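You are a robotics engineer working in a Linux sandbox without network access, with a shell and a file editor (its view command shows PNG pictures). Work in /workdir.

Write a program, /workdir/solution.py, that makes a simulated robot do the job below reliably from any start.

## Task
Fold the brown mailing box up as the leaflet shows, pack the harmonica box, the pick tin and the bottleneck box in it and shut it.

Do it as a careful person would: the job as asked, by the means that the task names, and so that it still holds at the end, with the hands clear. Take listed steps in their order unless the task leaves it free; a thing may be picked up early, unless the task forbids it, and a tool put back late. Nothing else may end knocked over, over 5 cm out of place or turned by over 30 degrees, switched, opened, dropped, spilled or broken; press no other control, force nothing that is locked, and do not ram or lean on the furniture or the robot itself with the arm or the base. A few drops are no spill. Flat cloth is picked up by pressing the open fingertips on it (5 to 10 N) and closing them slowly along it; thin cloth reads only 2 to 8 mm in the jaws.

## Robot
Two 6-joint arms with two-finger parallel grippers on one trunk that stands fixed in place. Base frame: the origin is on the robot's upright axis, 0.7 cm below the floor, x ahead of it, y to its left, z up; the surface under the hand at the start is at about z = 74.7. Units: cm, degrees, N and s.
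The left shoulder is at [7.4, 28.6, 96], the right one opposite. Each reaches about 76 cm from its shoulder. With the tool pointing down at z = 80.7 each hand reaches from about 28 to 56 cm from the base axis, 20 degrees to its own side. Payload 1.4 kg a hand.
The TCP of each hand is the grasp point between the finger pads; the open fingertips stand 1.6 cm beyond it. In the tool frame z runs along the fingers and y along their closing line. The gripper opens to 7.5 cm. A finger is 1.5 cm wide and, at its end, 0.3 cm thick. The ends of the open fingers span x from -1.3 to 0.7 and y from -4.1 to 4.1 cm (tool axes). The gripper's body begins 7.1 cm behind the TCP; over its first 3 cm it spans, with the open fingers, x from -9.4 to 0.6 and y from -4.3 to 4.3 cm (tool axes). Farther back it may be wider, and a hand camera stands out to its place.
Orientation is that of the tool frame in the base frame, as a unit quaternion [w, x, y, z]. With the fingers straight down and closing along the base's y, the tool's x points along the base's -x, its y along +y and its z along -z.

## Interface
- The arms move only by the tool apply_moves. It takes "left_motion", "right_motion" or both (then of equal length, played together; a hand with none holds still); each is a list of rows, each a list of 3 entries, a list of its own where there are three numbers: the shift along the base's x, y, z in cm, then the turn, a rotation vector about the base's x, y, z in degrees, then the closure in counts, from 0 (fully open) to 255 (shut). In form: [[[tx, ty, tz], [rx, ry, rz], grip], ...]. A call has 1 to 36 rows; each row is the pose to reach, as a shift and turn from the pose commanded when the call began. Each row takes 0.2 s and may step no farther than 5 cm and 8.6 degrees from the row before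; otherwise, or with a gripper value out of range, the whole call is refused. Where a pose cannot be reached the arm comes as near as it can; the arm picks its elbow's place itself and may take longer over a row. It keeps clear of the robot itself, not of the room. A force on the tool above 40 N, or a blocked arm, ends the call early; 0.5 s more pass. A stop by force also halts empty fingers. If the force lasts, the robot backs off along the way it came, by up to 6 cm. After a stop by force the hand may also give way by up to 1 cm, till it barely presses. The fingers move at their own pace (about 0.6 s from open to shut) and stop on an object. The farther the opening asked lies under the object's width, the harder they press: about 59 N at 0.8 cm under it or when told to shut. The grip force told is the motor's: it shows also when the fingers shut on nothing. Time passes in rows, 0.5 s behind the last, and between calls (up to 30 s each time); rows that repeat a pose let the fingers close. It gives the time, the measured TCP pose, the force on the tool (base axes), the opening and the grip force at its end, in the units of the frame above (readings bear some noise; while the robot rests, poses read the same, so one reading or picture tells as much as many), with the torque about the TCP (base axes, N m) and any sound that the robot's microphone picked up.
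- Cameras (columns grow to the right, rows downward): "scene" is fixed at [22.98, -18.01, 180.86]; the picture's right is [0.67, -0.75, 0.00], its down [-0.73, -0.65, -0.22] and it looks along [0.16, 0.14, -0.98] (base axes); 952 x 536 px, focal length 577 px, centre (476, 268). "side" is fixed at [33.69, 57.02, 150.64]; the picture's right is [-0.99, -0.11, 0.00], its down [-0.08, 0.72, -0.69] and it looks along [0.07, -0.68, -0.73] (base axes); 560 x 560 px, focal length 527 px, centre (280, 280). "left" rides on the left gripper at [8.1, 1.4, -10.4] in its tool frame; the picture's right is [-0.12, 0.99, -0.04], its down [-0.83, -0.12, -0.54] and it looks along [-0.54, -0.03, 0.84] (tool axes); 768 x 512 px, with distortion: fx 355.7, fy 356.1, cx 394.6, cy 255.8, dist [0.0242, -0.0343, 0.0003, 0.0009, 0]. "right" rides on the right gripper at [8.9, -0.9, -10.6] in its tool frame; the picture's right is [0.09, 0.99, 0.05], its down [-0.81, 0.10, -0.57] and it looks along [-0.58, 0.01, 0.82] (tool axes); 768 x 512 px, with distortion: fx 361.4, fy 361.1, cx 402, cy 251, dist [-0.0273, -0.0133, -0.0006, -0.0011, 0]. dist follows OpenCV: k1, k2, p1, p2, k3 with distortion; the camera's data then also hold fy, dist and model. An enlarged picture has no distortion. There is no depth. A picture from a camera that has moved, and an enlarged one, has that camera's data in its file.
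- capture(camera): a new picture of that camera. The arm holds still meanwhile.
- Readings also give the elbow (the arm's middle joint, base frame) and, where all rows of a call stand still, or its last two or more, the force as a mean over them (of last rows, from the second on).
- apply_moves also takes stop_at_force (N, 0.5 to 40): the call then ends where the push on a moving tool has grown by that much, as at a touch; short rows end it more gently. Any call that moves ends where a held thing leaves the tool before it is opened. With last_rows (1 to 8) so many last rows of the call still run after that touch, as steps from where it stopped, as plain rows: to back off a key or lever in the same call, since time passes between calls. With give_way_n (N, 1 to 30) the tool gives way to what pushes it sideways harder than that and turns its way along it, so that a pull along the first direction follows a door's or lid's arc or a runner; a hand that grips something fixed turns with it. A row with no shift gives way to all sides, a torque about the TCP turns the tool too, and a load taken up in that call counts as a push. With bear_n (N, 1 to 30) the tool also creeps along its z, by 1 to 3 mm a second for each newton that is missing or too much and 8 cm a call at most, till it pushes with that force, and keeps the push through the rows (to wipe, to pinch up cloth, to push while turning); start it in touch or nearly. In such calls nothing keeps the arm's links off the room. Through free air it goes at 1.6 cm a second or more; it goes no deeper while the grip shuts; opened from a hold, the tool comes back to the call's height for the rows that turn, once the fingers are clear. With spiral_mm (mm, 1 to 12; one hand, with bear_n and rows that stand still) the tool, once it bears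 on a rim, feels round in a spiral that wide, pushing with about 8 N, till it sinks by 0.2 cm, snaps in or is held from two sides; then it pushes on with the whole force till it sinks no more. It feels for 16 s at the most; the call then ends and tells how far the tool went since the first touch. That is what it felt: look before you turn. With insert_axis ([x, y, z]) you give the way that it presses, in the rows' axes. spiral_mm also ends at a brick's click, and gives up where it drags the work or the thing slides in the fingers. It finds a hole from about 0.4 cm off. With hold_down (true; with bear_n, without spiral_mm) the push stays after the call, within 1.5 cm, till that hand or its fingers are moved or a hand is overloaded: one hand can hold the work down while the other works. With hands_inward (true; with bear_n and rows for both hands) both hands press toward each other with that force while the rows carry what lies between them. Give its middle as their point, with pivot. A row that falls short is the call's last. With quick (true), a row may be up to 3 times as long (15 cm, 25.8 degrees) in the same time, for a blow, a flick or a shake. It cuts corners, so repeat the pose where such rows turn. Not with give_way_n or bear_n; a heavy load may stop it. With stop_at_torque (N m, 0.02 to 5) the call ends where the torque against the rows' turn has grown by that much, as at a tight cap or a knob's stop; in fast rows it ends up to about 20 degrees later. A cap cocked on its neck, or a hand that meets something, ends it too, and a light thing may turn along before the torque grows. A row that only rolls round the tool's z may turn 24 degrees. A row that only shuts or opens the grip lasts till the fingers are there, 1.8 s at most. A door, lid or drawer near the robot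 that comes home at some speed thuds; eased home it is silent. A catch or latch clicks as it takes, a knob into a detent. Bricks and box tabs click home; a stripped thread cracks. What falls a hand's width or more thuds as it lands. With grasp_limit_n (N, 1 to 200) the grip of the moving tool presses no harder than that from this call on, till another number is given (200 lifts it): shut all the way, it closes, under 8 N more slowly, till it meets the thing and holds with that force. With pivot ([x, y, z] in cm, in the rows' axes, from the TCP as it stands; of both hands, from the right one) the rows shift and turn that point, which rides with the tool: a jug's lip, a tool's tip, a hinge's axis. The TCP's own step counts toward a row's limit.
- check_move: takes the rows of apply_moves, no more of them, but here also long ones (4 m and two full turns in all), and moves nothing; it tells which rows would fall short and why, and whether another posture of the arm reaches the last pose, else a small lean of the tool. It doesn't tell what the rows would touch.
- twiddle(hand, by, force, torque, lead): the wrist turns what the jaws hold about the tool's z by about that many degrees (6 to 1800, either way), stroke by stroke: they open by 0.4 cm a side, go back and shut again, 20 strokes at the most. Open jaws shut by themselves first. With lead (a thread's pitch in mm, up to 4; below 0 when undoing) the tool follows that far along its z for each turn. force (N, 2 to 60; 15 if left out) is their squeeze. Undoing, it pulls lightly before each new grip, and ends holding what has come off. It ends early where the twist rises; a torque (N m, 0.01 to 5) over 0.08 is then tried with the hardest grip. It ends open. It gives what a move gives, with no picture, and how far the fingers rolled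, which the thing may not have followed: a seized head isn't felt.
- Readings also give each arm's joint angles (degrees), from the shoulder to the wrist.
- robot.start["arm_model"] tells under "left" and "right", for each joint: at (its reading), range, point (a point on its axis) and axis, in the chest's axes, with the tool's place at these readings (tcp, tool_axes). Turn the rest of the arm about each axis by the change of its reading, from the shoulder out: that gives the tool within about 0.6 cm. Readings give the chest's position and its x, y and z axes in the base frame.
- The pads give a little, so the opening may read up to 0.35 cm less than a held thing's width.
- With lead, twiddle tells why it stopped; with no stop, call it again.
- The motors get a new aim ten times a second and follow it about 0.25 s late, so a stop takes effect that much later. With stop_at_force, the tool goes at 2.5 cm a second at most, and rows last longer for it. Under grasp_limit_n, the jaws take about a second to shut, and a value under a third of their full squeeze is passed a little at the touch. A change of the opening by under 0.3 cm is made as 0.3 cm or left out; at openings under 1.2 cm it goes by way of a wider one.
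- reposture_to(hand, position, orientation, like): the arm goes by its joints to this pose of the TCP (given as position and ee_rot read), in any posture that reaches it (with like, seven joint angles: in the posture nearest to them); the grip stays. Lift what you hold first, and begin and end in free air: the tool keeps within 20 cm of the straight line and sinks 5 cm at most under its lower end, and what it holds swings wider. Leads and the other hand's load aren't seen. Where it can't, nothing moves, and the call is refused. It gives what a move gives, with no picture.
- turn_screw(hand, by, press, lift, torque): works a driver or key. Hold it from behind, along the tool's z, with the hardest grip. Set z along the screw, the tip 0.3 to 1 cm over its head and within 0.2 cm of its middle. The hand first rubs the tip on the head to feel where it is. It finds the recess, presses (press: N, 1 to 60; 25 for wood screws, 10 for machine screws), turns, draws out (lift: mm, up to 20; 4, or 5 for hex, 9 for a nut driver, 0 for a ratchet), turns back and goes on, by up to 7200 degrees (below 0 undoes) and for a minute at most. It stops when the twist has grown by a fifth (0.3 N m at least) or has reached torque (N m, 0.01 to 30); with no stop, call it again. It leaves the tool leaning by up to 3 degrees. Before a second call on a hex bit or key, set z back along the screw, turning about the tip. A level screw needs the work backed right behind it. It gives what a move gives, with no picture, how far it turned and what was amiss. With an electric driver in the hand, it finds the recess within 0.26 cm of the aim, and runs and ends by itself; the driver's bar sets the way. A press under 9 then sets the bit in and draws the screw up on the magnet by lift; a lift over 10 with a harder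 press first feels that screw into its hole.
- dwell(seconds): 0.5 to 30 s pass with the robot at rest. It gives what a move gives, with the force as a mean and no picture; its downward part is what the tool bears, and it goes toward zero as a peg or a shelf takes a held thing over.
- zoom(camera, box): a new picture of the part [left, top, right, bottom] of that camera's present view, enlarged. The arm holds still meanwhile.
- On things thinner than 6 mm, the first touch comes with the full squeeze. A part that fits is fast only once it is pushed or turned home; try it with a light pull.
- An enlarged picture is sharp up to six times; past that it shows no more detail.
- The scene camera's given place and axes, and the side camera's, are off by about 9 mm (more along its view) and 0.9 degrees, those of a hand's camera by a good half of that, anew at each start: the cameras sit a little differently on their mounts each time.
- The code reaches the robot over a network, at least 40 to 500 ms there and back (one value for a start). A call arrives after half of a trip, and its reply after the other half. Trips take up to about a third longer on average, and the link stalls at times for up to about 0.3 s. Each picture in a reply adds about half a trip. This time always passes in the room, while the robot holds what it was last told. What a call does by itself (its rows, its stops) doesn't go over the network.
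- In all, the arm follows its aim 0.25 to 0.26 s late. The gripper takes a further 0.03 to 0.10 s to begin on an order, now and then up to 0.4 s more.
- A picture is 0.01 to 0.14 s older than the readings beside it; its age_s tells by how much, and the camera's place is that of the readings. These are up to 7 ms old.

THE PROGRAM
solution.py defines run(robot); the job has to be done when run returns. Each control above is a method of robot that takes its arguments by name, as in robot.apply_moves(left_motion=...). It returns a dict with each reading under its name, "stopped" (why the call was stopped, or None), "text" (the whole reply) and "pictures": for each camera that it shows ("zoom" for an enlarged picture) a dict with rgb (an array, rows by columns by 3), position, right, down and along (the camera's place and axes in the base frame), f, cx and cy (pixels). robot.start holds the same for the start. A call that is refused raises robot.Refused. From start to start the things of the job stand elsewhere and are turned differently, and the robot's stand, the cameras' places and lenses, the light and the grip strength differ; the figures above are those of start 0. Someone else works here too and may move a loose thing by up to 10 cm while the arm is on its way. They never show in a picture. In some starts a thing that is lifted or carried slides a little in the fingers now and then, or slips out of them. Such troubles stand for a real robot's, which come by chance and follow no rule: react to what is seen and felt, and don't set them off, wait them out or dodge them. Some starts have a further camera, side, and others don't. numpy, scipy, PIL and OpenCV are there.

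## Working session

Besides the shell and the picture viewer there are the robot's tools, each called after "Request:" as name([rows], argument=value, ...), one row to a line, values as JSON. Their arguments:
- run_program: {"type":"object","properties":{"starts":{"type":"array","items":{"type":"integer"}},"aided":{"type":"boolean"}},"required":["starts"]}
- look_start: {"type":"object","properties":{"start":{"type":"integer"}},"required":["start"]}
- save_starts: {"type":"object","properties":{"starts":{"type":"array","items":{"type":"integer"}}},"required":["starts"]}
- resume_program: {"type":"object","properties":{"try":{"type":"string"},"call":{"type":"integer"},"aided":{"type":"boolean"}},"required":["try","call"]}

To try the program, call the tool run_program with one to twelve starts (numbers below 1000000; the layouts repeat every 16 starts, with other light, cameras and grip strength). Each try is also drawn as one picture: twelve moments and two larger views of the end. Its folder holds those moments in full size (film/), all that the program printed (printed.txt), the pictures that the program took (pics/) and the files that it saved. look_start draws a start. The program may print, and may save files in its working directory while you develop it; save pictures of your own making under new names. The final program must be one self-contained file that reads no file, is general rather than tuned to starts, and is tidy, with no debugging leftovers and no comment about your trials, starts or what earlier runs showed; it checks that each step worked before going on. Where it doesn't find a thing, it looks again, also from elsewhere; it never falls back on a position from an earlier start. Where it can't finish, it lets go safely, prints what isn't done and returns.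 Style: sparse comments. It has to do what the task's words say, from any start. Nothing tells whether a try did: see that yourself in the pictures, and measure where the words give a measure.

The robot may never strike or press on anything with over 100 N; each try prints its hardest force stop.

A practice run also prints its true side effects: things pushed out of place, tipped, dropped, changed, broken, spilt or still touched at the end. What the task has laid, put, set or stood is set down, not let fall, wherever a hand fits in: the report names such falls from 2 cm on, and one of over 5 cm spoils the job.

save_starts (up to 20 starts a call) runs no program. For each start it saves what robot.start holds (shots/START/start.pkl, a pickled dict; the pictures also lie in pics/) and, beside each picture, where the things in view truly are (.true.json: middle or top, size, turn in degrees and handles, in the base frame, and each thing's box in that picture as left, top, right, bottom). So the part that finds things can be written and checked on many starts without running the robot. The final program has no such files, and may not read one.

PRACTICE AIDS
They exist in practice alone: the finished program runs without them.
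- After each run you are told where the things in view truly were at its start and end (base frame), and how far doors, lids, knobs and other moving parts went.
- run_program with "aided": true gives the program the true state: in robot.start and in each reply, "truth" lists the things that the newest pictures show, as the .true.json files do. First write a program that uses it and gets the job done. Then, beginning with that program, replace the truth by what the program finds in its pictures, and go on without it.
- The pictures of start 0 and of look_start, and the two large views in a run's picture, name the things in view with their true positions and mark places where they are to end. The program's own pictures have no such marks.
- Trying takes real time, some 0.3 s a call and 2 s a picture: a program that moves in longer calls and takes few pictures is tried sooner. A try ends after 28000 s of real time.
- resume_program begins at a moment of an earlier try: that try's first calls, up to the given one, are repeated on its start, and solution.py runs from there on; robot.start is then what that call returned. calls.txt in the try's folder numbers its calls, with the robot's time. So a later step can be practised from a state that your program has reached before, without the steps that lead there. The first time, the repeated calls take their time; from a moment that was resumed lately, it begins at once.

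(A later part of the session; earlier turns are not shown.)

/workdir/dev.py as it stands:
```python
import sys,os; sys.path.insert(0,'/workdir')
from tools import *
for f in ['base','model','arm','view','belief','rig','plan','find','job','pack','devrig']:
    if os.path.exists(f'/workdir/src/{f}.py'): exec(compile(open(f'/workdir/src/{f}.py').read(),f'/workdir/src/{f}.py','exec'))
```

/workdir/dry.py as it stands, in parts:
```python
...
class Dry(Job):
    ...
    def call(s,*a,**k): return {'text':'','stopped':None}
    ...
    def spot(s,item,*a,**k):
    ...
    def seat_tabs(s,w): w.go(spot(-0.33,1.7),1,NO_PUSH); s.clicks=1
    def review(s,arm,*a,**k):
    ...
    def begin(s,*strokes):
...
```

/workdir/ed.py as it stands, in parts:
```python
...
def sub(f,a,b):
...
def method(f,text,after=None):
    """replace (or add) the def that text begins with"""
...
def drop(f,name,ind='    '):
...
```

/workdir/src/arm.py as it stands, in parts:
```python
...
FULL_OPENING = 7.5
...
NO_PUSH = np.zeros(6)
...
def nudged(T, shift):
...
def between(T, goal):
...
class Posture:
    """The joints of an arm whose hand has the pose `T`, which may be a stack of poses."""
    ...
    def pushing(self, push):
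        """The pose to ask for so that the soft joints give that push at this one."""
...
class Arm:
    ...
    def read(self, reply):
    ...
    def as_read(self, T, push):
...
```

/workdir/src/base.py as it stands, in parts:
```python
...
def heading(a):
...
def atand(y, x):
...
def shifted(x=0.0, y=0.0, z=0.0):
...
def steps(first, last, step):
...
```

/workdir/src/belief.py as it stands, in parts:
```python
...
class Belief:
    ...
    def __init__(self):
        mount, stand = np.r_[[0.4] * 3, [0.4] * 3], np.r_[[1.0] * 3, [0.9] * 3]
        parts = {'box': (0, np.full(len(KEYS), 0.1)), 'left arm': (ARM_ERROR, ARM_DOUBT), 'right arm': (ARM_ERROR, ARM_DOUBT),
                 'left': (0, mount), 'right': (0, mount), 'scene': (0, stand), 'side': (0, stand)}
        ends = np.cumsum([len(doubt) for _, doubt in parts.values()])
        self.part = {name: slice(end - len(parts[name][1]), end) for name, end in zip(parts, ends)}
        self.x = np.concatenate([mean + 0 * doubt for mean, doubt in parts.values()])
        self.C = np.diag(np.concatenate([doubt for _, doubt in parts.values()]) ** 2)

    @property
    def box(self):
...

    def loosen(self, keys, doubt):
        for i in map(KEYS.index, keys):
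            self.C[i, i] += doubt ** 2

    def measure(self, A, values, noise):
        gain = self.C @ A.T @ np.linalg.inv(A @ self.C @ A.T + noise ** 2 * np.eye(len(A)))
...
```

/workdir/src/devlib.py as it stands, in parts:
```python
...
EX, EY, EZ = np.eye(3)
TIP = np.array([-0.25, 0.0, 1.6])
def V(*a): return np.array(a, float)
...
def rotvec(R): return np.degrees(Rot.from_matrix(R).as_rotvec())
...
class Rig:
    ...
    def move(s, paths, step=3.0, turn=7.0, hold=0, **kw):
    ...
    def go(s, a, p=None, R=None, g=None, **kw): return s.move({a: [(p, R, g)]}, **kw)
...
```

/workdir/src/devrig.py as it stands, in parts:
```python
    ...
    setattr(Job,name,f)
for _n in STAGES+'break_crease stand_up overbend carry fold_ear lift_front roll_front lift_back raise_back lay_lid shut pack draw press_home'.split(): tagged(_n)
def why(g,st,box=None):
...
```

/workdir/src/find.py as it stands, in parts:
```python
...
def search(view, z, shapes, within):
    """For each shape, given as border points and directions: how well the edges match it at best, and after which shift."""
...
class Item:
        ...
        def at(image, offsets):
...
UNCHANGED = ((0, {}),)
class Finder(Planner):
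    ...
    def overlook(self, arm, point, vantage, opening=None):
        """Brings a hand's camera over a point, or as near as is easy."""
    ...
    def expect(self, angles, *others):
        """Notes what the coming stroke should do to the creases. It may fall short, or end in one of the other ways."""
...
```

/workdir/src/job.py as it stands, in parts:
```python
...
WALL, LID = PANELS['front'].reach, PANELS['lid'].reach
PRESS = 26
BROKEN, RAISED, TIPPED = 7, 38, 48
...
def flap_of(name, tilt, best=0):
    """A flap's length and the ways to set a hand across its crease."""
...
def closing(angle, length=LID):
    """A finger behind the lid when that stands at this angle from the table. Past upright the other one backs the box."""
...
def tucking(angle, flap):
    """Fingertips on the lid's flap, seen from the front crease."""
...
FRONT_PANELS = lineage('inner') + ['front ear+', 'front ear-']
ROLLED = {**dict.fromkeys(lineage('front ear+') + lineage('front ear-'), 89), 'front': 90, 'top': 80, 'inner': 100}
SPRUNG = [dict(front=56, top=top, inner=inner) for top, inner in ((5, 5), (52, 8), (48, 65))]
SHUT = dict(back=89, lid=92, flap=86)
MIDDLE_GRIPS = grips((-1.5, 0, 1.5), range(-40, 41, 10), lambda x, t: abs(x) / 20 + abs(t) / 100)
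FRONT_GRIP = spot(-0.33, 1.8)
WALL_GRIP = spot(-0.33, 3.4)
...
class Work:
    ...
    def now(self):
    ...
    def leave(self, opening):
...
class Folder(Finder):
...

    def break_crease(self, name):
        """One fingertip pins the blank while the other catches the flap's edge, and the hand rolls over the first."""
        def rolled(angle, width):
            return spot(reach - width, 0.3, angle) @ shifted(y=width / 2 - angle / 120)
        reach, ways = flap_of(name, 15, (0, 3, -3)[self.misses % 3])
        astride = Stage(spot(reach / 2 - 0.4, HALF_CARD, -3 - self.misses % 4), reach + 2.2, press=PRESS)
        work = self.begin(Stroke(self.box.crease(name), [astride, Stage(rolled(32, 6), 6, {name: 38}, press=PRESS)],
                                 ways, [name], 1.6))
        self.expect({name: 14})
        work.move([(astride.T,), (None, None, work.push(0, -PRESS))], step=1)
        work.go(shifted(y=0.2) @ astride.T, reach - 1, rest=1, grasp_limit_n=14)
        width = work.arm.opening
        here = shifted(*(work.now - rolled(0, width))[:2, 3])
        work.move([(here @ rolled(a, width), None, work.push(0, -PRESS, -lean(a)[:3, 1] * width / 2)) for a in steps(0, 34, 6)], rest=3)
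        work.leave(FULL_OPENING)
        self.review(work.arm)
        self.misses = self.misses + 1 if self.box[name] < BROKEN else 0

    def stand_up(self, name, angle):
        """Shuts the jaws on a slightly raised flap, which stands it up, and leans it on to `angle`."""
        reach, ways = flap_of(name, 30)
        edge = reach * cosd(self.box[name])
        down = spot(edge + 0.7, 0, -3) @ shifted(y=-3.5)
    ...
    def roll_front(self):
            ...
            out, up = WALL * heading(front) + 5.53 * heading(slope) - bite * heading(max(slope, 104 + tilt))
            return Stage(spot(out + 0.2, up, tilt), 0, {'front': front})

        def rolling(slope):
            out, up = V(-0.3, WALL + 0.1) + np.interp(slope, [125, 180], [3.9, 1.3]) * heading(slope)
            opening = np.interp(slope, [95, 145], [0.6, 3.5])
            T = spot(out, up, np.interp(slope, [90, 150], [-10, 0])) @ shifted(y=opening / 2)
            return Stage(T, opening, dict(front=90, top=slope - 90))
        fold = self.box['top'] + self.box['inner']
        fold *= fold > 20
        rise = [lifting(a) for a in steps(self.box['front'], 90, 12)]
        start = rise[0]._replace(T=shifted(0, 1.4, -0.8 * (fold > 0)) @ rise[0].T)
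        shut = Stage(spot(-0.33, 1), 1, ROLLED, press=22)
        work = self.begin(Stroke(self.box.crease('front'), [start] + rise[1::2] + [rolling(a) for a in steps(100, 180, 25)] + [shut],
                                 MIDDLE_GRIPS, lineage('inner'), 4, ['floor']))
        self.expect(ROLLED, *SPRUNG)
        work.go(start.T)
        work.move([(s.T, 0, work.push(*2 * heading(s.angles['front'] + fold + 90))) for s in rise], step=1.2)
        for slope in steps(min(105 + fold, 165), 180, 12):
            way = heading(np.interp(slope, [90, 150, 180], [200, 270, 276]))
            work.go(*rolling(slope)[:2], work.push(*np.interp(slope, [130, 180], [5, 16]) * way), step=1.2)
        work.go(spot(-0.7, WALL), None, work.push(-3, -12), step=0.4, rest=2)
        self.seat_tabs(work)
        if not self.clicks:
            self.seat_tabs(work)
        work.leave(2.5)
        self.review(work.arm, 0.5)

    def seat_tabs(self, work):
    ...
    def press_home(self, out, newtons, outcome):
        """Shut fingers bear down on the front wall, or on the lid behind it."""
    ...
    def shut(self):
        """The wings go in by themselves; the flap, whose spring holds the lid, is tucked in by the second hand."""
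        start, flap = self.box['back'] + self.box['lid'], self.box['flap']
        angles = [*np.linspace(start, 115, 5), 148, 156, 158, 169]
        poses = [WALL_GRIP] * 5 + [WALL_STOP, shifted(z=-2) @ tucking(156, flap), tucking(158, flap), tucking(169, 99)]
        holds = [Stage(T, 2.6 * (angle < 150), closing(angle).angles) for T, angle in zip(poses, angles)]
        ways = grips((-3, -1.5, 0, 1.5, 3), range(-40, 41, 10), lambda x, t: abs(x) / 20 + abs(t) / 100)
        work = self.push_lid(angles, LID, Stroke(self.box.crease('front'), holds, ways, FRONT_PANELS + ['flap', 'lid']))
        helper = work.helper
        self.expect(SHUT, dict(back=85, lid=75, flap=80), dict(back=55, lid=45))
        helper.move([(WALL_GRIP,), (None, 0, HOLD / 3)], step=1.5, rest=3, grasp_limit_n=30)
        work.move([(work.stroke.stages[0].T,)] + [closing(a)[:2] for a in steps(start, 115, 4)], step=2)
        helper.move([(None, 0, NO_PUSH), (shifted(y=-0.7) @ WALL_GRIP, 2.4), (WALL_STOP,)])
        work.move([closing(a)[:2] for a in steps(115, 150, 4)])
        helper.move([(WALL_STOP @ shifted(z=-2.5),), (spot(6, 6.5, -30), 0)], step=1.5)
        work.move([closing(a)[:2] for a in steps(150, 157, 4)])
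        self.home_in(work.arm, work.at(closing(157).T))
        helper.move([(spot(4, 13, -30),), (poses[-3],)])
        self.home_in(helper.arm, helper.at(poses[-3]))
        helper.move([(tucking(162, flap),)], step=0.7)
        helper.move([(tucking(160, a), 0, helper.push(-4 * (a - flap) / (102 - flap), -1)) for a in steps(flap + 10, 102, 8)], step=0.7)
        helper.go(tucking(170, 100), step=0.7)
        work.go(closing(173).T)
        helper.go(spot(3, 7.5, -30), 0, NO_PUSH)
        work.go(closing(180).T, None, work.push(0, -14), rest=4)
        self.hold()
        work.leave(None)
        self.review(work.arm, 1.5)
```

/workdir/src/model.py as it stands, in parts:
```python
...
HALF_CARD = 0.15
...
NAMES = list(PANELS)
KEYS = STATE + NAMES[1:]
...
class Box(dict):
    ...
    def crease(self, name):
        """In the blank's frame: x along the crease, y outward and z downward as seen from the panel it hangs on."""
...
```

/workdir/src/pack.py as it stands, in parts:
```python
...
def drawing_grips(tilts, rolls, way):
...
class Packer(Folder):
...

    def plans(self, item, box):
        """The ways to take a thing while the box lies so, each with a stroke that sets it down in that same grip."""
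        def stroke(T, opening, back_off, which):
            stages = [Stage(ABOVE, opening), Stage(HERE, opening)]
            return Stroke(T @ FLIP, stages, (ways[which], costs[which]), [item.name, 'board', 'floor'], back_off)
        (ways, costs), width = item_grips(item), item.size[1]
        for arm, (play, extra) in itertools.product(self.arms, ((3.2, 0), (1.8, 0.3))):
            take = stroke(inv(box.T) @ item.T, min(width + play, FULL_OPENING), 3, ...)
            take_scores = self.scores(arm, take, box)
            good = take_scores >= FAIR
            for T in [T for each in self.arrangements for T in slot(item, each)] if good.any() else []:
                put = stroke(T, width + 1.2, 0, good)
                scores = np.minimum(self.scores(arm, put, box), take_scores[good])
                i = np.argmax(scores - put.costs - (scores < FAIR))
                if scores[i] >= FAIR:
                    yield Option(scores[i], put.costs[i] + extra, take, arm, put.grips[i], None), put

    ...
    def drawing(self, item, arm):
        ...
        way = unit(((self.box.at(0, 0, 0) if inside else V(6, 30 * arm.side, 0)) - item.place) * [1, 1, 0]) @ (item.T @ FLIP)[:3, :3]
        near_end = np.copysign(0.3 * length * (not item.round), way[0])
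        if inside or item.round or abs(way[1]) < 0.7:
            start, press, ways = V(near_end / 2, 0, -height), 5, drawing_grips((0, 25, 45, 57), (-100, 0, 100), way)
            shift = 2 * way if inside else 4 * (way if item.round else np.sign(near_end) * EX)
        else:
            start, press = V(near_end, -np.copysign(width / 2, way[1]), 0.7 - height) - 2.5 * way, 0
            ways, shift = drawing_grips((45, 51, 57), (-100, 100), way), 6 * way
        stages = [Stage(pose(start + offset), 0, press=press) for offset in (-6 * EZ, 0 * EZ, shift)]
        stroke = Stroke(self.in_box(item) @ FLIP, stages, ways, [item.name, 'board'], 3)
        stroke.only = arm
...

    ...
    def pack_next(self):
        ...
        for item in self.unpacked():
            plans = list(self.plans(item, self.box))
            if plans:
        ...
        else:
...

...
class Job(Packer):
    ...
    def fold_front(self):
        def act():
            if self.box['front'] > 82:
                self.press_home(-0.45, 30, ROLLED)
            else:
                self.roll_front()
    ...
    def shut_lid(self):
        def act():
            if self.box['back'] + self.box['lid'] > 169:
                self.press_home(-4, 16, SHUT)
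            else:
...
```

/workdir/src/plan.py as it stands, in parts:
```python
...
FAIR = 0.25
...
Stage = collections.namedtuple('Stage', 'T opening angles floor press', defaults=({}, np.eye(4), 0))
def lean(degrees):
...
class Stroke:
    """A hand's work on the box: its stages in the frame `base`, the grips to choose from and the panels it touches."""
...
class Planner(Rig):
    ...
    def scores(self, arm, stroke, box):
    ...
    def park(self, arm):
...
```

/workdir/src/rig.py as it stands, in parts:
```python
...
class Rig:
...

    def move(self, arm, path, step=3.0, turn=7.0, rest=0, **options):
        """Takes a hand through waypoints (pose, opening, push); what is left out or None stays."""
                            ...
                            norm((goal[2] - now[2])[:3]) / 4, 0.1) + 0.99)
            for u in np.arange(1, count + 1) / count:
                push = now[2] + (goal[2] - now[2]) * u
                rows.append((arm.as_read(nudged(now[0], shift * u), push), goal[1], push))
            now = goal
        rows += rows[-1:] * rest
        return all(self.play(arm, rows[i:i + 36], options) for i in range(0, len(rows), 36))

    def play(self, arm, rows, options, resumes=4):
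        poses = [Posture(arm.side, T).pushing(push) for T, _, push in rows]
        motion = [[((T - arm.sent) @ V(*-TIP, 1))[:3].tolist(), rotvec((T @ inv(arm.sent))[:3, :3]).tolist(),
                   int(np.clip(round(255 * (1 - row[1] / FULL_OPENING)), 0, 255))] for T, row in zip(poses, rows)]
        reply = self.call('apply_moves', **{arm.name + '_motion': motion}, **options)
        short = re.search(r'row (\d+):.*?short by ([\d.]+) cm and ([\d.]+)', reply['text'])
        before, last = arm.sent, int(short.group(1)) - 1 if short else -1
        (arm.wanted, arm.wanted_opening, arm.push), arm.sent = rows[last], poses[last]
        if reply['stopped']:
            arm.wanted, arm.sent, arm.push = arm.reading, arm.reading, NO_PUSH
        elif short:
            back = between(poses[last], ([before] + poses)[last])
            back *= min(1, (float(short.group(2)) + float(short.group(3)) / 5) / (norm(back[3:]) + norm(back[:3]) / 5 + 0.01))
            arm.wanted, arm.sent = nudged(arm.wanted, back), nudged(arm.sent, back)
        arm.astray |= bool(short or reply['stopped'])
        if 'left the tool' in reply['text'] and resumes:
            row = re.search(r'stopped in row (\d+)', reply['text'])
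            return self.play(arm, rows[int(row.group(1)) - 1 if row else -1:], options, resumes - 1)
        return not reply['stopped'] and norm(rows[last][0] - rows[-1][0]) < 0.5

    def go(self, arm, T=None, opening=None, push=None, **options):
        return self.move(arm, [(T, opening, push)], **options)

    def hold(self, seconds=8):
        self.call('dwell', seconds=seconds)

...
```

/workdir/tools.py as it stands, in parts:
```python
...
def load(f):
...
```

```bash
cd /workdir && ./ll 083_start9 428 478 150; python3 tools.py -r 083_start9 -n '428<=n<=482' -c 6 -H 260
```

```text
[428]  | L[-21.1 3.7 12.6] F[-8 2 -0] w0.0
[431]  | L[-22.6 4.5 7.7] F[9 -3 1] w0.0
[432]  | L[-22.7 4.9 7.4] F[3 0 0] w0.0
[433]  | L[-18.2 1.0 1.2] F[1 0 1] w0.0
[434]  | L[-20.5 1.6 11.5] F[-1 1 -1] w0.0
[437]  | L[-20.8 3.8 12.4] F[10 -4 0] w0.0
[440]  | L[-22.8 4.8 7.7] F[-7 2 -1] w0.0
[441]  | L[-22.6 4.8 7.3] F[-1 0 1] w0.0
[442]  | L[-22.6 4.8 7.3] F[-1 0 -0] w0.0
[443]  | L[-18.4 1.0 1.7] F[-2 0 1] w0.0
[444]  | L[-20.4 1.6 11.6] F[2 0 -1] w0.0
[447]  | L[-8.6 -0.5 13.0] F[-8 3 1] w0.0
[450]  | L[-2.5 -8.7 7.1] F[-10 3 -1] w3.1
[452]  | L[-2.5 -8.8 7.2] F[3 -1 -1] w3.1
[453]  | L[-2.7 -8.7 2.2] F[-1 1 2] w3.1
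[454]  | L[-2.6 -8.8 2.1] F[-1 1 0] w0.9
[455] box 44.3 6.1 177  | L[-4.9 -9.0 2.1] F[9 -2 0] w0.9
[456]  | L[-2.7 -8.7 2.1] F[-2 1 -0] w4.5
[457]  | L[-2.6 -8.9 7.1] F[-10 3 -1] w4.5
[460]  | L[-17.2 1.0 11.5] F[6 -2 -1] w4.8
[463]  | L[-19.3 2.1 5.6] F[7 -3 0] w4.8
[464]  | L[-19.6 2.1 5.4] F[5 -1 0] w4.8
[465]  | L[-19.6 2.2 2.4] F[-1 1 0] w4.8
[466]  | L[-19.6 2.2 2.2] F[2 -1 0] w3.5
[467]  | L[-19.2 2.0 8.3] F[7 -2 -1] w3.5
[468]  | L[4.4 -2.7 8.5] F[-5 3 -2] w3.5
[471]  | L[4.4 -2.8 8.4] F[-1 1 -0] w3.5
[472]  | L[3.9 -2.6 8.8] F[2 -1 -1] w3.5
[473]  | L[4.5 -3.0 1.5] F[1 -0 7] w3.5
[474]  | L[4.1 -2.7 1.4] F[1 -1 2] w4.8
[475]  | L[4.0 -2.8 8.5] F[3 -1 -2] w4.8
/workdir/runs/083_start9 23
```

View /workdir/tmp/v.png

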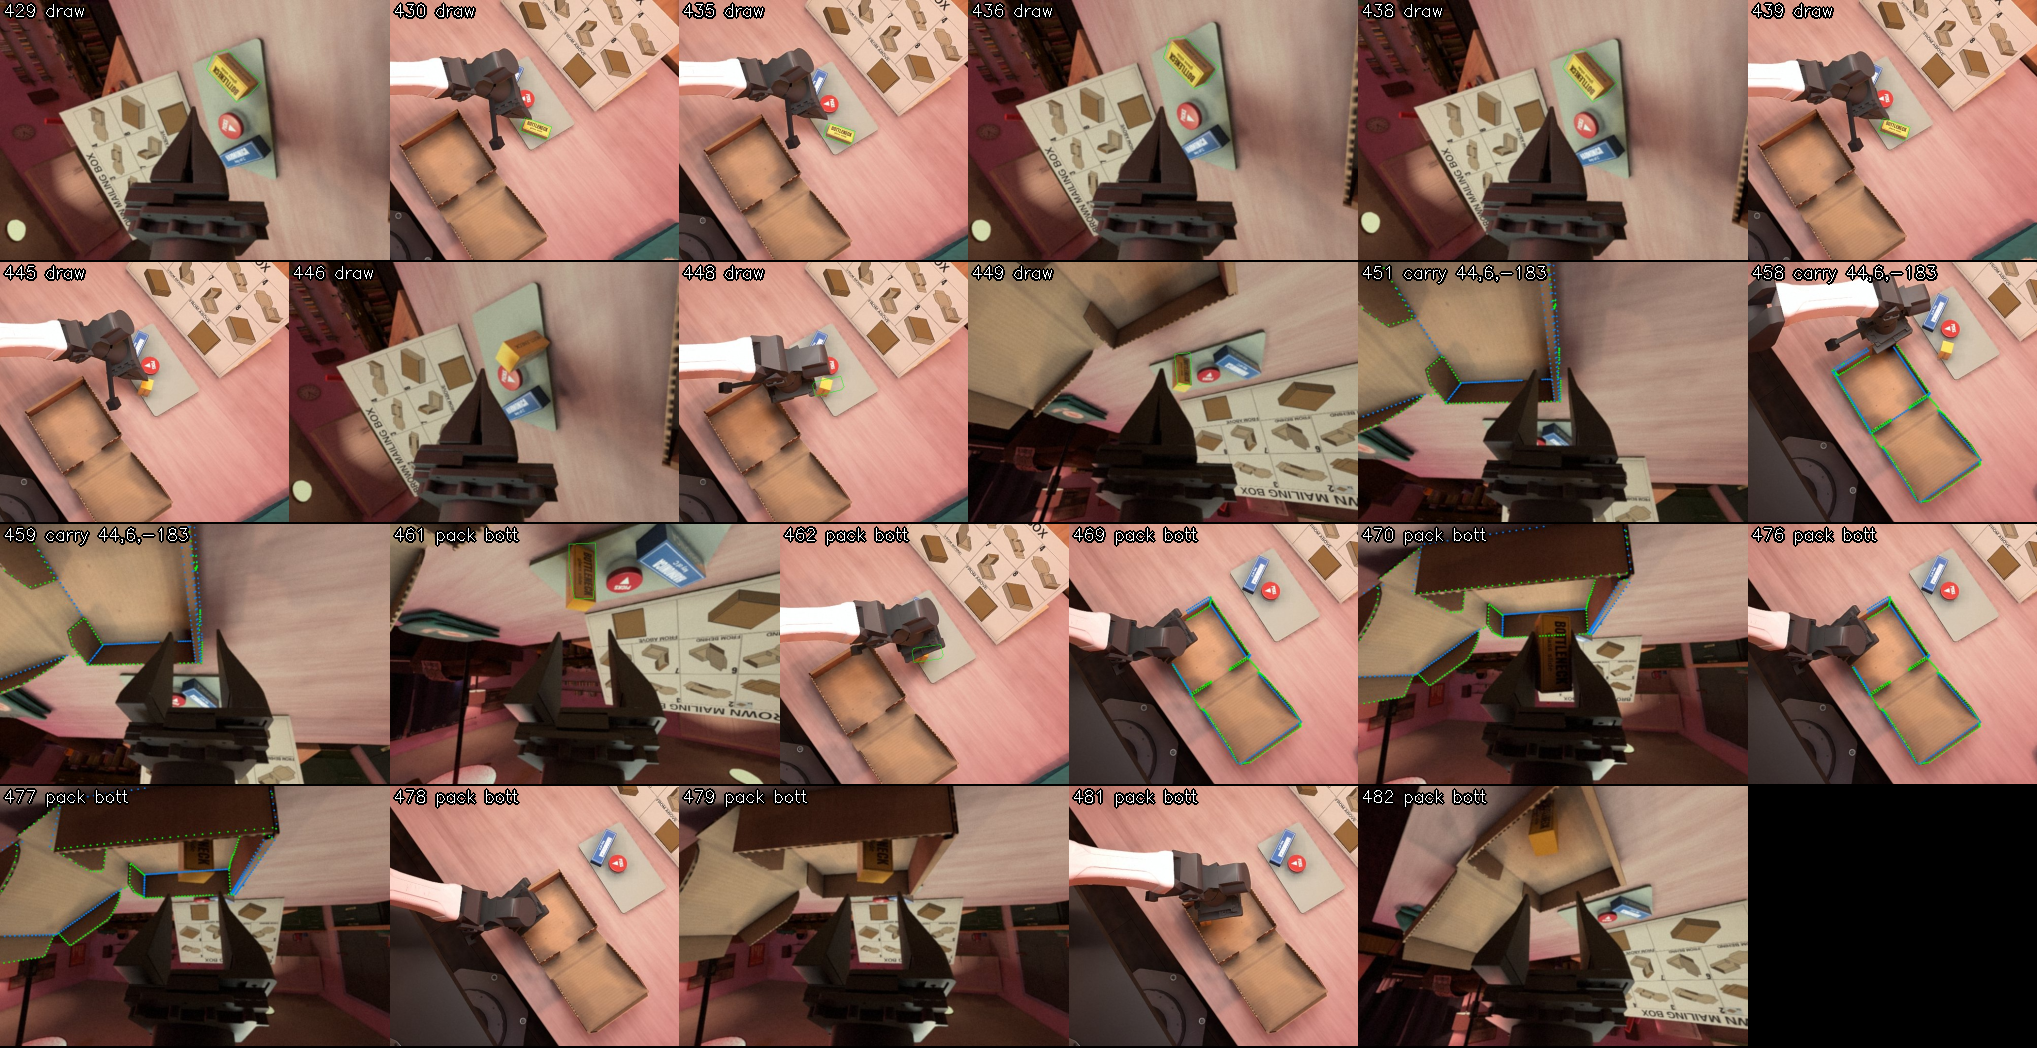

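```bash
cd /workdir && cat src/base.py | sed -n 1,121p | grep -v '^$' | head -100; cat ed.py; sed -n '/^class Box/,$p' src/model.py
```

```text
"""Folds a card mailing box from its flat blank, packs three things into it and shuts it."""
import collections
import contextlib
import copy
import itertools
import re
import cv2
import numpy as np
from numpy.linalg import inv, norm
from scipy.fft import fft2, ifft2
from scipy.spatial.distance import cdist
from scipy.spatial.transform import Rotation
EX, EY, EZ = np.eye(3)
class Trouble(Exception):
    """A step that can't be finished."""
class Mishap(Trouble):
    """A stroke that was cut short and may be tried again."""
def V(*values):
    return np.array(values, float)
def unit(v):
    return np.asarray(v, float) / np.linalg.norm(v, axis=-1, keepdims=True)
def dot(a, b):
    return (a * b).sum(-1)
def sind(a):
    return np.sin(np.radians(a))
def cosd(a):
    return np.cos(np.radians(a))
def heading(a):
    return V(cosd(a), sind(a))
def atand(y, x):
    return np.degrees(np.arctan2(y, x))
def wrap(a, period=360):
    return (a + period / 2) % period - period / 2
def from_rotvec(v):
    return Rotation.from_rotvec(np.radians(v)).as_matrix()
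def rotvec(R):
    return np.degrees(Rotation.from_matrix(R).as_rotvec())
def rot(axis, degrees):
    return cv2.Rodrigues(unit(axis) * np.radians(degrees))[0]
def frame(z, x):
    z = unit(z)
    x = unit(np.asarray(x, float) - z * np.dot(x, z))
    return np.column_stack([x, np.cross(z, x), z])
def pose(p=(0, 0, 0), R=np.eye(3)):
    T = np.zeros(np.shape(R)[:-2] + (4, 4))
    T[..., :3, :3], T[..., :3, 3], T[..., 3, 3] = R, p, 1
    return T
def split(T):
    return T[..., :3, 3], T[..., :3, :3]
def moved(T, points):
    return points @ np.swapaxes(T[..., :3, :3], -1, -2) + T[..., None, :3, 3]
def shifted(x=0.0, y=0.0, z=0.0):
    return pose((x, y, z))
def turned(axis, degrees):
    return pose(R=rot(axis, degrees))
def lying(x, y, z, yaw):
    return pose((x, y, z), rot(EZ, yaw))
def steps(first, last, step):
    return np.linspace(first, last, int(abs(last - first) / step + 1.99))
DOWN = frame(-EZ, -EX)
class Prism:
    """All that lies over the convex hull of some points, up to a height."""
    def __init__(self, points, top=0.0, within=0.001):
        hull = cv2.approxPolyDP(cv2.convexHull(np.float32(points)[:, :2].copy()), within, True)[:, 0].astype(float)
        self.normals = unit((np.roll(hull, -1, 0) - hull)[:, ::-1] * [1, -1])
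        self.offsets, self.top = dot(self.normals, hull), top
    def beside(self, P):
        return np.max([P[..., 0] * a + P[..., 1] * b - c for (a, b), c in zip(self.normals, self.offsets)], 0)
    def distance(self, P):
        return np.hypot(np.maximum(self.beside(P), 0), np.maximum(P[..., 2] - self.top, 0))
import re
def sub(f,a,b):
    f='/workdir/'+(f if '.' in f else 'src/'+f+'.py'); s=open(f).read(); assert s.count(a)==1,(f,a,s.count(a)); open(f,'w').write(s.replace(a,b))
def method(f,text,after=None):
    """replace (or add) the def that text begins with"""
    f='/workdir/'+(f if '.' in f else 'src/'+f+'.py'); s=open(f).read(); text=text.strip('\n')+'\n'
    ind,name=re.match(r'( *)((?:def|class) \w+)\b',text).groups()
    def span(name):
        m=re.search(r'^%s%s\b'%(ind,name),s,re.M)
        if not m: return None
        e=re.compile(r'\n+(?= {0,%d}\S)|\n*\Z'%len(ind)).search(s,m.end())
        return m.start(),e.start()+1
    sp=span(name)
    if sp: s=s[:sp[0]]+text+s[sp[1]:]
    else:
        k=span('(?:def|class) '+after)[1] if after else len(s)
        s=s[:k]+('\n' if ind else '\n\n')+text+s[k:]
    open(f,'w').write(s)
def drop(f,name,ind='    '):
    f='/workdir/'+(f if '.' in f else 'src/'+f+'.py'); s=open(f).read()
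    m=re.search(r'\n+%s(def|class) %s\b'%(ind,name),s); e=re.compile(r'\n+(?= {0,%d}\S)|\n*\Z'%len(ind)).search(s,m.end())
    open(f,'w').write(s[:m.start()]+s[e.start():])
class Box(dict):
    """The blank's place on the table, how far it is tipped over its back crease, and the angle of each crease."""

    def __init__(self, *args, **values):
        super().__init__({k: 0.0 for k in KEYS})
        self.update(*args, **values)

    def but(self, changes):
        return Box({**self, **changes})

    def toward(self, other, share):
        return self.but({key: self[key] + share * (other[key] - self[key]) for key in PLACE})

    @property
    def T(self):
        return pose((self['x'], self['y'], self['z']), rot(EZ, self['yaw']))

    def at(self, x, y, z):
        return (self.T @ V(x, y, z, 1))[:3]

    def frames(self, T=None):
        """Where each panel's part of the flat blank has gone."""
        out = {'floor': (self.T if T is None else T) @ PANELS['back'].bent(-self['tip'])}
        for name in NAMES[1:]:
            out[name] = out[PANELS[name].parent] @ PANELS[name].bent(self[name])
        return out

    def crease(self, name):
        """In the blank's frame: x along the crease, y outward and z downward as seen from the panel it hangs on."""
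        return self.frames(np.eye(4))[PANELS[name].parent] @ PANELS[name].crease

    def outline(self):
        """Points on the panels' borders, in the blank's frame."""
        return moved(np.array(list(self.frames(np.eye(4)).values()))[EDGE_PANEL], EDGE_POINT[:, None])[EDGE_CREASE == 0, 0][::3]

    def edges(self, eye, flat_creases=False):
        """The border samples that show from `eye`: index, place, direction, outward direction, face normal."""
        frames = self.frames()
        ts, Rs = split(np.array(list(frames.values()))[EDGE_PANEL])
        P = np.einsum('nij,nj->ni', Rs, EDGE_POINT) + ts
        out = np.einsum('nij,nj->ni', Rs, EDGE_OUT)
        facing = np.sign(((eye - P) * Rs[:, :, 2]).sum(1))
        face = Rs[:, :, 2] * facing[:, None]
        bend = np.array([0.0] + [self[n] for n in NAMES[1:]])[EDGE_CREASE] * facing
        P = P + HALF_CARD * (face - out * np.tan(np.radians(np.clip(bend, 0, 130)) / 2)[:, None])
        shows = (EDGE_CREASE == 0) | (np.abs(bend) > 35) | (EDGE_CREASE == EDGE_PANEL) & flat_creases
        for i, name in enumerate(NAMES):
            t, R = split(frames[name])
            a, b = (P - t) @ R - V(0, 0, HALF_CARD), (eye - t) @ R - V(0, 0, HALF_CARD)
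            for level in (HALF_CARD - 0.02, 0.02 - HALF_CARD):
                u = (level - a[:, 2]) / (b[2] - a[:, 2] + 1e-9)
                hit = a[:, :2] + u[:, None] * (b - a)[:, :2]
                inside = PANELS[name].beside(hit) < 0.05
                shows &= ~(inside & (u * np.linalg.norm(b - a, axis=1) > 0.1) & (u < 1) & (EDGE_PANEL != i))
        k = np.flatnonzero(shows)
        return k, P[k], np.cross(Rs[k, :, 2], out[k]), out[k], face[k]

    def jacobian(self, k, P):
        J = np.zeros((len(P), 3, len(KEYS)))
        J[:, :, :3] = np.eye(3)
        J[:, :, 3] = np.radians(np.cross(EZ, P - self.at(0, 0, 0)))
        J[:, :, 4] = np.radians(np.cross(-self.T[:3, 0], P - self.at(*PANELS['back'].hinge)))
        frames = self.frames()
        for j, name in enumerate(NAMES[1:]):
            t, R = split(frames[name])
            m = MOVED_BY[EDGE_PANEL[k], j]
            J[m, :, len(STATE) + j] = np.radians(np.cross(R @ PANELS[name].axis, P[m] - t - R @ PANELS[name].hinge))
        return J

    def distances(self, P, T=None):
        """About how far points are from each panel."""
        out = {}
        for name, F in self.frames(T).items():
            p = (P - F[:3, 3]) @ F[:3, :3]
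            out[name] = np.hypot(np.maximum(PANELS[name].beside(p), 0), p[..., 2] - HALF_CARD) - HALF_CARD
        return out
```

```bash
cd /workdir && cat > e1.py <<'E'
from ed import *
method('rig','''
    def play(self, arm, rows, options, resumes=4):
        poses = [Posture(arm.side, T).pushing(push) for T, _, push in rows]
        motion = [[((T - arm.sent) @ V(*-TIP, 1))[:3].tolist(), rotvec((T @ inv(arm.sent))[:3, :3]).tolist(),
                   int(np.clip(round(255 * (1 - row[1] / FULL_OPENING)), 0, 255))] for T, row in zip(poses, rows)]
        reply = self.call('apply_moves', **{arm.name + '_motion': motion}, **options)
        short = re.search(r'row (\\d+):.*?short by ([\\d.]+) cm and ([\\d.]+)', reply['text'])
        before, last = arm.sent, int(short.group(1)) - 1 if short else -1
        (arm.wanted, arm.wanted_opening, arm.push), arm.sent = rows[last], poses[last]
        if reply['stopped']:
            other = self.other(arm)
            held, push = other.aim, other.push
            for each in self.arms:
                each.wanted, each.sent, each.push, each.astray = each.reading, each.reading, NO_PUSH, True
            if not (resumes and re.search(r'left the tool|\\(%s hand\\)' % other.name, reply['text'])):
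                return False
            row = re.search(r'stopped in row (\\d+)', reply['text'])
            return ((not push.any() or self.go(other, held, None, push))
                    and self.play(arm, self.rows_to(arm, rows[int(row.group(1)) - 1 if row else -1:]), options, resumes - 1))
        if short:
            back = between(poses[last], ([before] + poses)[last])
            back *= min(1, (float(short.group(2)) + float(short.group(3)) / 5) / (norm(back[3:]) + norm(back[:3]) / 5 + 0.01))
            arm.wanted, arm.sent, arm.astray = nudged(arm.wanted, back), nudged(arm.sent, back), True
        return norm(rows[last][0] - rows[-1][0]) < 0.5
''')
sub('rig','''and self.play(arm, self.rows_to(arm, rows[int(row.group(1)) - 1 if row else -1:]), options, resumes - 1))''',
 '''and self.move(arm, rows[int(row.group(1)) - 1 if row else -1:], resumes=resumes - 1, **options))''')
sub('rig','''        poses = [Posture(arm.side, T).pushing(push) for T, _, push in rows]
        motion''','''        wanted = [arm.as_read(T, push) for T, _, push in rows]
        poses = [Posture(arm.side, T).pushing(row[2]) for T, row in zip(wanted, rows)]
        motion''')
sub('rig','''(arm.wanted, arm.wanted_opening, arm.push), arm.sent = rows[last], poses[last]''','''arm.wanted, (_, arm.wanted_opening, arm.push), arm.sent = wanted[last], rows[last], poses[last]''')
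sub('rig','rows, options, resumes=4):','rows, options, resumes):')
sub('rig','rest=0, **options):','rest=0, resumes=4, **options):')
sub('rig','''            for u in np.arange(1, count + 1) / count:
                push = now[2] + (goal[2] - now[2]) * u
                rows.append((arm.as_read(nudged(now[0], shift * u), push), goal[1], push))
''','''            rows += [(nudged(now[0], shift * u), goal[1], now[2] + (goal[2] - now[2]) * u) for u in np.arange(1, count + 1) / count]
''')
sub('rig','rows[i:i + 36], options)','rows[i:i + 36], options, resumes)')

sub('belief','''        self.C = np.diag(np.concatenate([doubt for _, doubt in parts.values()]) ** 2)
''','''        self.C = np.diag(np.concatenate([doubt for _, doubt in parts.values()]) ** 2)
        self.locked = set()
''')
method('belief','''
    def loosen(self, keys, doubt):
        for i in map(KEYS.index, set(keys) - self.locked):
            self.C[i, i] += doubt ** 2
''')
method('belief','''
    def lock(self, angles):
        self.locked.update(angles)
        for name, angle in angles.items():
            self.expect(name, angle, 0.3)
''',after='expect')

method('job','''
    def break_crease(self, name):
        """One fingertip pins the blank while the other catches the flap's edge, and the hand rolls over the first."""
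        def rolled(angle, width):
            return spot(reach - width, 0.3, angle) @ shifted(y=width / 2 - angle / 120)

        def pinning(lever, angle=0):
            return work.push(0, -PRESS, -lever * lean(angle)[:3, 1])
        reach, ways = flap_of(name, 15, 3 * (self.misses % 2))
        astride = Stage(spot(reach / 2 - 0.4, HALF_CARD, (-3, -1, -5)[self.misses % 3]), reach + 2.2, press=PRESS)
        work = self.begin(Stroke(self.box.crease(name), [astride, Stage(rolled(32, 6), 6, {name: 38}, press=PRESS)],
                                 ways, [name], 1.6))
        self.expect({name: 14})
        work.move([(astride.T,), (None, None, pinning(0))], step=1)
        work.move([(None, reach + 2.2 - 0.9 * lever, pinning(lever)) for lever in steps(0.5, 2.5, 0.4)], rest=1, grasp_limit_n=14)
        width = work.arm.opening
        here = shifted(*(work.now - rolled(0, width))[:2, 3])
        work.move([(here @ rolled(a, width), reach - 1, pinning(width / 2, a)) for a in steps(0, 34, 6)], rest=3)
        work.leave(FULL_OPENING)
        self.review(work.arm)
        self.misses = self.misses + 1 if self.box[name] < BROKEN else 0
''')
sub('job','''SPRUNG = [dict(front=56, top=top, inner=inner) for top, inner in ((5, 5), (52, 8), (48, 65))]
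''','''SPRUNG = [{'front': front, 'top': top, 'inner': inner, 'side+': sides, 'side-': sides}
          for front, sides in ((56, 78), (88, 66)) for top, inner in ((8, 5), (52, 8), (48, 65))]
''')
sub('job','''        fold = self.box['top'] + self.box['inner']
        fold *= fold > 20
''','''
        def reached():
            _, out, down = (work.now @ shifted(y=-work.arm.opening / 2))[:3, 3]
            return 90 + atand(-0.3 - out, -down - WALL - 0.1)
        fold = self.box['top'] + self.box['inner']
        fold *= fold > 20
''')
sub('job','''        for slope in steps(min(105 + fold, 165), 180, 12):
            way = heading(np.interp(slope, [90, 150, 180], [200, 270, 276]))
            work.go(*rolling(slope)[:2], work.push(*np.interp(slope, [130, 180], [5, 16]) * way), step=1.2)
        work.go(spot(-0.7, WALL), None, work.push(-3, -12), step=0.4, rest=2)
        self.seat_tabs(work)
        if not self.clicks:
            self.seat_tabs(work)
        work.leave(2.5)
        self.review(work.arm, 0.5)
''','''        for newtons in range(5, 14):
            slope = reached()
            if slope < 138:
                work.go(*rolling(slope + 15)[:2], work.push(*newtons * heading(slope + 112)), step=1.2)
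        for slope, newtons in ((155, 10), (168, 13), (180, 16)):
            work.go(*rolling(slope)[:2], work.push(*newtons * heading(168 + 0.6 * slope)), step=1.2)
        work.go(spot(-0.7, WALL), None, work.push(-3, -12), step=0.4, rest=2)
        self.lock_front(work)

    def press_front(self):
        """Takes hold again of a front wall that is rolled but has not clicked."""
        astride = Stage(spot(-0.33, 1.5), 3, press=22)
        work = self.begin(Stroke(self.box.crease('front'), [astride], MIDDLE_GRIPS, FRONT_PANELS, 5.5))
        self.expect(ROLLED, *SPRUNG)
        work.go(astride.T, step=1.5)
        self.lock_front(work)

    def lock_front(self, work):
        for _ in range(2):
            self.seat_tabs(work)
            if self.clicks:
                self.belief.lock(ROLLED)
                self.outcomes = UNCHANGED
                break
        work.leave(2.5)
        if not self.clicks:
            self.park(self.other(work.arm))
            self.overlook(work.arm, self.box.at(0, -9, 5), 0)
        self.review(work.arm, 0.5)
''')
drop('job','press_home')
sub('job','''        self.expect(SHUT, dict(back=85, lid=75, flap=80), dict(back=55, lid=45))
''','''        self.expect(SHUT, *AJAR)
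''')
sub('job','''SHUT = dict(back=89, lid=92, flap=86)
''','''SHUT = dict(back=89, lid=92, flap=86)
AJAR = dict(back=87, lid=85, flap=86), dict(back=58, lid=55, flap=50)
''')
sub('job','''        helper.go(tucking(170, 100), step=0.7)
        work.go(closing(173).T)
        helper.go(spot(3, 7.5, -30), 0, NO_PUSH)
        work.go(closing(180).T, None, work.push(0, -14), rest=4)
        self.hold()
        work.leave(None)
        self.review(work.arm, 1.5)
''','''        for angle, newtons in ((165, 4), (170, 13)):
            helper.go(tucking(angle, 100), step=0.7)
            work.go(closing(angle + 5).T, None, work.push(0, -newtons), rest=1)
        helper.go(spot(5, 9, -30), 0, NO_PUSH)
        work.go(closing(180).T, None, work.push(0, -16), rest=4)
        self.hold()
        work.move([(closing(a).T, None, NO_PUSH) for a in steps(180, 105, 8)])
        work.leave(None)
        self.review(helper.arm, 1.5)

    def press_lid(self):
        top = Stage(spot(-4, WALL + 0.3), 0, SHUT, press=16)
        work = self.begin(Stroke(self.box.crease('front'), [top], MIDDLE_GRIPS, NAMES, 5))
        self.expect(SHUT, *AJAR)
        work.move([(top.T,), (None, None, work.push(0, -top.press))], step=1, rest=5)
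        self.hold()
        work.leave(0)
        self.review(work.arm, 0.5)
''')
sub('pack','''            if self.box['front'] > 82:
                self.press_home(-0.45, 30, ROLLED)
''','''            if self.box['front'] > 80 and self.box['top'] + self.box['inner'] > 150:
                self.press_front()
''')
sub('pack','self.press_home(-4, 16, SHUT)','self.press_lid()')
sub('pack','''        near_end = np.copysign(0.3 * length * (not item.round), way[0])
        if inside or item.round or abs(way[1]) < 0.7:
            start, press, ways = V(near_end / 2, 0, -height), 5, drawing_grips((0, 25, 45, 57), (-100, 0, 100), way)
            shift = 2 * way if inside else 4 * (way if item.round else np.sign(near_end) * EX)
        else:
            start, press = V(near_end, -np.copysign(width / 2, way[1]), 0.7 - height) - 2.5 * way, 0
''','''        if inside or item.round or abs(way[1]) < 0.7:
            along = way if item.round else np.sign(way[0]) * EX
            start, press = (length / 2 - 1.45 * height) * along - height * EZ, 5
            ways, shift = drawing_grips((0, 25, 45, 57), (-100, 0, 100), way), 2 * way if inside else 4 * along
        else:
            start, press = V(0.3 * length, -width / 2, 0) * np.sign(way) + (0.7 - height) * EZ - 2.5 * way, 0
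''')
sub('pack','def plans(self, item, box):','def plans(self, item, box, least=FAIR):')
sub('pack','good = take_scores >= FAIR','good = take_scores >= least')
sub('pack','''(scores < FAIR))
                if scores[i] >= FAIR:''','''(scores < least))
                if scores[i] >= least:''')
sub('pack','plans = list(self.plans(item, self.box))','plans = list(self.plans(item, self.box, FAIR / 2))')
sub('devrig','draw press_home','draw press_front press_lid')
E
./py e1.py && cat pp pk.py | head -60; grep -n "rows" src/devrig.py src/devlib.py dry.py 2>/dev/null | cut -c1-150; python3 - <<'E'
import json,glob,collections
c=collections.Counter()
for f in glob.glob('/workdir/shots/*/pics/*scene.true.json'):
    d=json.load(open(f)); d=d if isinstance(d,list) else d.get('things',d)
    for t in d:
        if any(k in t['name'] for k in('harm','pick','bottle')): c[t['name'],round(t.get('tilt',-1)),round(t['foot_top_z'][1]-t['foot_top_z'][0],1)]+=1
print(c)
E
```

```text
#!/bin/bash
cd /workdir; a=(); b=(); i=0; for k in "$@"; do if ((i++%2)); then b+=($k); else a+=($k); fi; done
./py pk.py "${a[@]}" > tmp/a.txt & ./py pk.py "${b[@]}" > tmp/b.txt; wait; cat tmp/a.txt tmp/b.txt | sort -k2 -n | sed 's/cameras scene side; //'
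"""dry packing only: box at its usual place"""
from u import topview
from dry import *
def setup(k):
    g=Dry(Fake(k)); g.log=lambda *a:None; g.survey(); del g.log
    flip=cosd(g.box['yaw'])<0
    for n,v in {**ROLLED,'back ear+':89,'back ear-':89,'back':33,'flap':55,'wing+':88,'wing-':92}.items(): g.belief.expect(n,v,1)
    for _ in range(2):
        for p in g.places()[:1] if not _ else [g.place_for_packing() or g.box]:
            for n in PLACE: g.belief.expect(n,p[n],0.1)
    return g
def whyp(g,item):
    ways=item_grips(item)
    mk=lambda T,o,b:Stroke(T@FLIP,[Stage(ABOVE,o),Stage(HERE,o)],ways,[item.name,'board','floor'],b)
    take=mk(g.in_box(item),item.size[1]+1.8,3); print(item.name,item.place); why(g,take)
    for arm in g.arms:
        ts=g.scores(arm,take,g.box); ps=np.array([g.scores(arm,mk(T,item.size[1]+1.2,0),g.box) for a in g.arrangements for T in slot(item,a)]).max(0)
        tl=np.degrees(np.arccos(ways[0][:,2,2])).round()
        print(' ',arm.name,'take',sorted(set(tl[ts>FAIR].astype(int).tolist())),'put',sorted(set(tl[ps>FAIR].astype(int).tolist())))
if __name__=='__main__':
  ims=[]
  for k in sys.argv[1:]:
    if k=='-v': Dry.loud=True; continue
    print('==',k,end=': '); g=setup(int(k)); t=time.time()
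    if Dry.loud:
        ims.append(topview(g,[g.box],4))
        for it in g.items: whyp(g,it)
    try: g.pack_all()
    except Trouble as e: pass
    print('cpu=%.0f'%(time.time()-t),flush=True)
  if ims: cv2.imwrite('/workdir/tmp/v.png',np.hstack(ims))
src/devrig.py:64:    def play(self,arm,rows,options,*a):
src/devrig.py:65:        ok=super().play(arm,rows,options,*a); r=self.reply
src/devrig.py:66:        with open('moves.pkl','ab') as f: pickle.dump(dict(n=self.n,ok=ok,side=arm.side,sent=arm.sent,rows=rows,read=arm.reading,F=r[
src/devlib.py:67:        cur = {a: (a.ctip, a.cR, a.grip) for a in arms}; rows = {a: [] for a in arms}
src/devlib.py:82:                    rows[a].append((cur[a][0] + (nxt[a][0] - cur[a][0]) * j / m - R @ TIP, R, nxt[a][2]))
src/devlib.py:84:        for a in arms: rows[a] += [rows[a][-1]] * hold
src/devlib.py:85:        N = len(rows[arms[0]])
src/devlib.py:87:            arg = {a.name + '_motion': [[(p - a.cp).tolist(), rotvec(R @ a.cR.T).tolist(), int(g)] for p, R, g in rows[a][i:i + 36]] 
src/devlib.py:92:                seg = [(a.cp, a.cR, a.grip)] + rows[a][i:i + 36]
dry.py:12:    rows=0; loud=False
dry.py:15:    def play(s,arm,rows,options):
dry.py:17:        for T,_,push in rows:
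dry.py:18:            P=Posture(arm.side,T).pushing(push); d=between(prev@pose(-TIP),P@pose(-TIP)); prev=P; s.rows+=1
dry.py:21:        arm.wanted,arm.wanted_opening,arm.push=rows[-1]; arm.reading=arm.wanted; arm.sent=Posture(arm.side,arm.wanted).pushing(arm.push); s.
dry.py:70:    print('t=%.0f cpu=%.0f'%(g.rows*.2,time.time()-t),flush=True)
Counter({('pick tin', 0, 2.2): 12, ('pick tin', 0, 2.1): 12, ('harmonica box', 0, 2.6): 10, ('bottleneck box', 0, 3.0): 8, ('bottleneck box', 0, 3.1): 8, ('harmonica box', 0, 2.3): 6, ('bottleneck box', 0, 2.8): 6, ('bottleneck box', 0, 3.2): 6, ('harmonica box', 0, 2.4): 6, ('harmonica box', 0, 2.5): 6, ('pick tin', 0, 2.4): 4, ('harmonica box', 0, 2.7): 4, ('bottleneck box', 0, 2.9): 4, ('pick tin', 0, 2.0): 2, ('pick tin', 0, 2.3): 2})
```

```bash
cd /workdir && python3 - <<'E'
s=open('dry.py').read()
s=s.replace("def play(s,arm,rows,options):\n","def play(s,arm,rows,options,resumes):\n        rows=[(arm.as_read(T,p),o,p) for T,o,p in rows]\n")
open('dry.py','w').write(s)
E
sed -n 22,72p dry.py | cut -c1-220; time ./dd 9 13 2 6 | cut -c1-600
```

```text
        arm.wanted,arm.wanted_opening,arm.push=rows[-1]; arm.reading=arm.wanted; arm.sent=Posture(arm.side,arm.wanted).pushing(arm.push); s.rows+=4
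        arm.opening=max(arm.wanted_opening,s.width if s.tag.startswith('pack ') else 0.3)
        return True
    def survey(s):
        T=truebox(s.truth)
        for k in STATE[:4]: s.belief.expect(k,T[k],0.1)
        v=s.placed(s.fixed['scene'],'scene'); s.belief.weigh([v],[(0,{})]); s.map_table(v)
        for it in s.items: t=s.truth[it.name]; it.lay(lying(*t['centre'][:2],t['foot_top_z'][0],t['yaw']))
        s.find_board(v); mid=np.mean([it.place for it in s.items],0); d=(mid-s.board.place)*[1,1,0]
        if norm(d)>3.5: s.log('BOARD OFF',d)
        if s.robot.seed:
            r=np.random.default_rng(s.robot.seed*100+s.robot.k); a=r.uniform(-12,12); M=lying(r.uniform(-3,3),r.uniform(-8,8),0,0)@lying(35,0,0,a)@shifted(-35)
            for it in s.items+[s.board]: it.lay(M@it.T@turned(EZ,r.uniform(0,180)*(it.name[:3]=='bot')))
            for p in s.clutter+[s.table]: p.normals=p.normals@M[:2,:2].T; p.offsets=p.offsets+p.normals@M[:2,3]
            s.belief.x[:2]=(M@s.box.T)[:2,3]; s.belief.x[3]+=a
        s.log('at %.0f,%.0f,%.0f'%tuple(s.belief.x[[0,1,3]]))
        for a in s.arms: s.park(a)
    def look(s,*a,**k): return 1
    def spot(s,item,*a,**k):
        item.lay(pose(s.ground(item.place),item.T[:3,:3])); return True
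    def mark(s,name): pass
    def seat_tabs(s,w): w.go(spot(-0.33,1.7),1,NO_PUSH); s.clicks=1
    def review(s,arm,*a,**k):
        for n,v in s.outcomes[0][1].items(): s.belief.expect(n,v-(3 if s.tag.startswith(('stand','overbend S')) else 0),1)
        s.outcomes=UNCHANGED
    def carry(s,goal):
        h=s.holder; tag=s.tag; super().carry(goal); s.log('%s->%.0f,%.0f,%.0f%s'%(tag,s.box['x'],s.box['y'],s.box['yaw'],'H'*bool(h)))
    def set_hands(s,o):
        if o.score<FAIR: s.log('LOW %s %.2f'%(s.tag,o.score))
        return Plain.set_hands(s,o)
    def begin(s,*strokes):
        try: return super().begin(*strokes)
        except Trouble as e:
            if s.loud:
                for st in strokes: why(s,st)
            raise
    def pack(s,item,o,*a):
        s.width=item.size[1]; s.log('%s %s t%.0f %.2f'%(item.name[:4],o.arm.name[0],np.degrees(np.arccos(o.grip[2,2])),o.score)); super().pack(item,o,*a)
    def approach(s,item,o): s.last=o; s.it=item,item.T; return super().approach(item,o)
    def draw(s,items):
        super().draw(items); item,was=s.it; st=s.last.stroke.stages[1]; s.log(('DRAW ' if st.press else 'HOOK ')+item.name[:4],'%.2f'%s.last.score)
        if not st.press: item.lay(pose((was[:3,3]+item.place)/2,rot(EZ,np.sign(st.T[0,3]*st.T[1,3])*250/item.size[0])@was[:3,:3]))
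if __name__=='__main__':
  for k in sys.argv[1:]:
    if k=='-v': Dry.loud=True; continue
    print('==',k,end=': '); g=Dry(Fake(int(k))); t=time.time()
    try:
        for n in STAGES: getattr(g,n)()
    except Trouble as e: pass
    print('t=%.0f cpu=%.0f'%(g.rows*.2,time.time()-t),flush=True)
== 2: at 33,21,-165; bc S+->40,9,-175; BE-->32,9,-175; raise_back->34,15,-175H; bc W+->38,12,-175H; end->38,6,-185H; harm l t32 1.00; pick r t46 0.24; DRAW bott 1.00; bott l t41 0.66; shut->42,6,-175; t=638 cpu=27
== 6: at 42,11,147; FE-->40,6,167; BE-->38,3,177; bc W+->44,9,177H; end->40,6,177H; pick r t40 0.97; bott r t30 1.00; HOOK harm 1.00; HOOK harm 1.00; harm r t32 0.49; t=619 cpu=29
== 9: at 40,15,-166; bc S+->42,9,-166; BE-->40,3,-186; bc FL->38,6,-176H; bc W+->46,9,-186H; DRAW bott 1.00; pack_all->40,6,-176; bott l t41 0.38; DRAW harm 1.00; DRAW harm 1.00; harm l t40 0.32; DRAW pick 1.00; DRAW pick 0.99; pick l t30 0.26; t=657 cpu=82
== 13: at 41,11,160; bc S-->40,6,180; BE-->38,3,180; raise_back->40,6,180H; bc W+->44,3,180H; DRAW harm 1.00; pack_all->40,6,180; harm r t50 0.33; DRAW pick 1.00; pick r t46 0.36; DRAW bott 1.00; bott r t41 0.69; t=649 cpu=74
real	1m49.454s
user	3m18.344s
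sys	0m10.965s
```

```bash
cd /workdir && python3 mk.py NOSIDE=2 && cp -r src old/src_084
```

```text
(no output)
```

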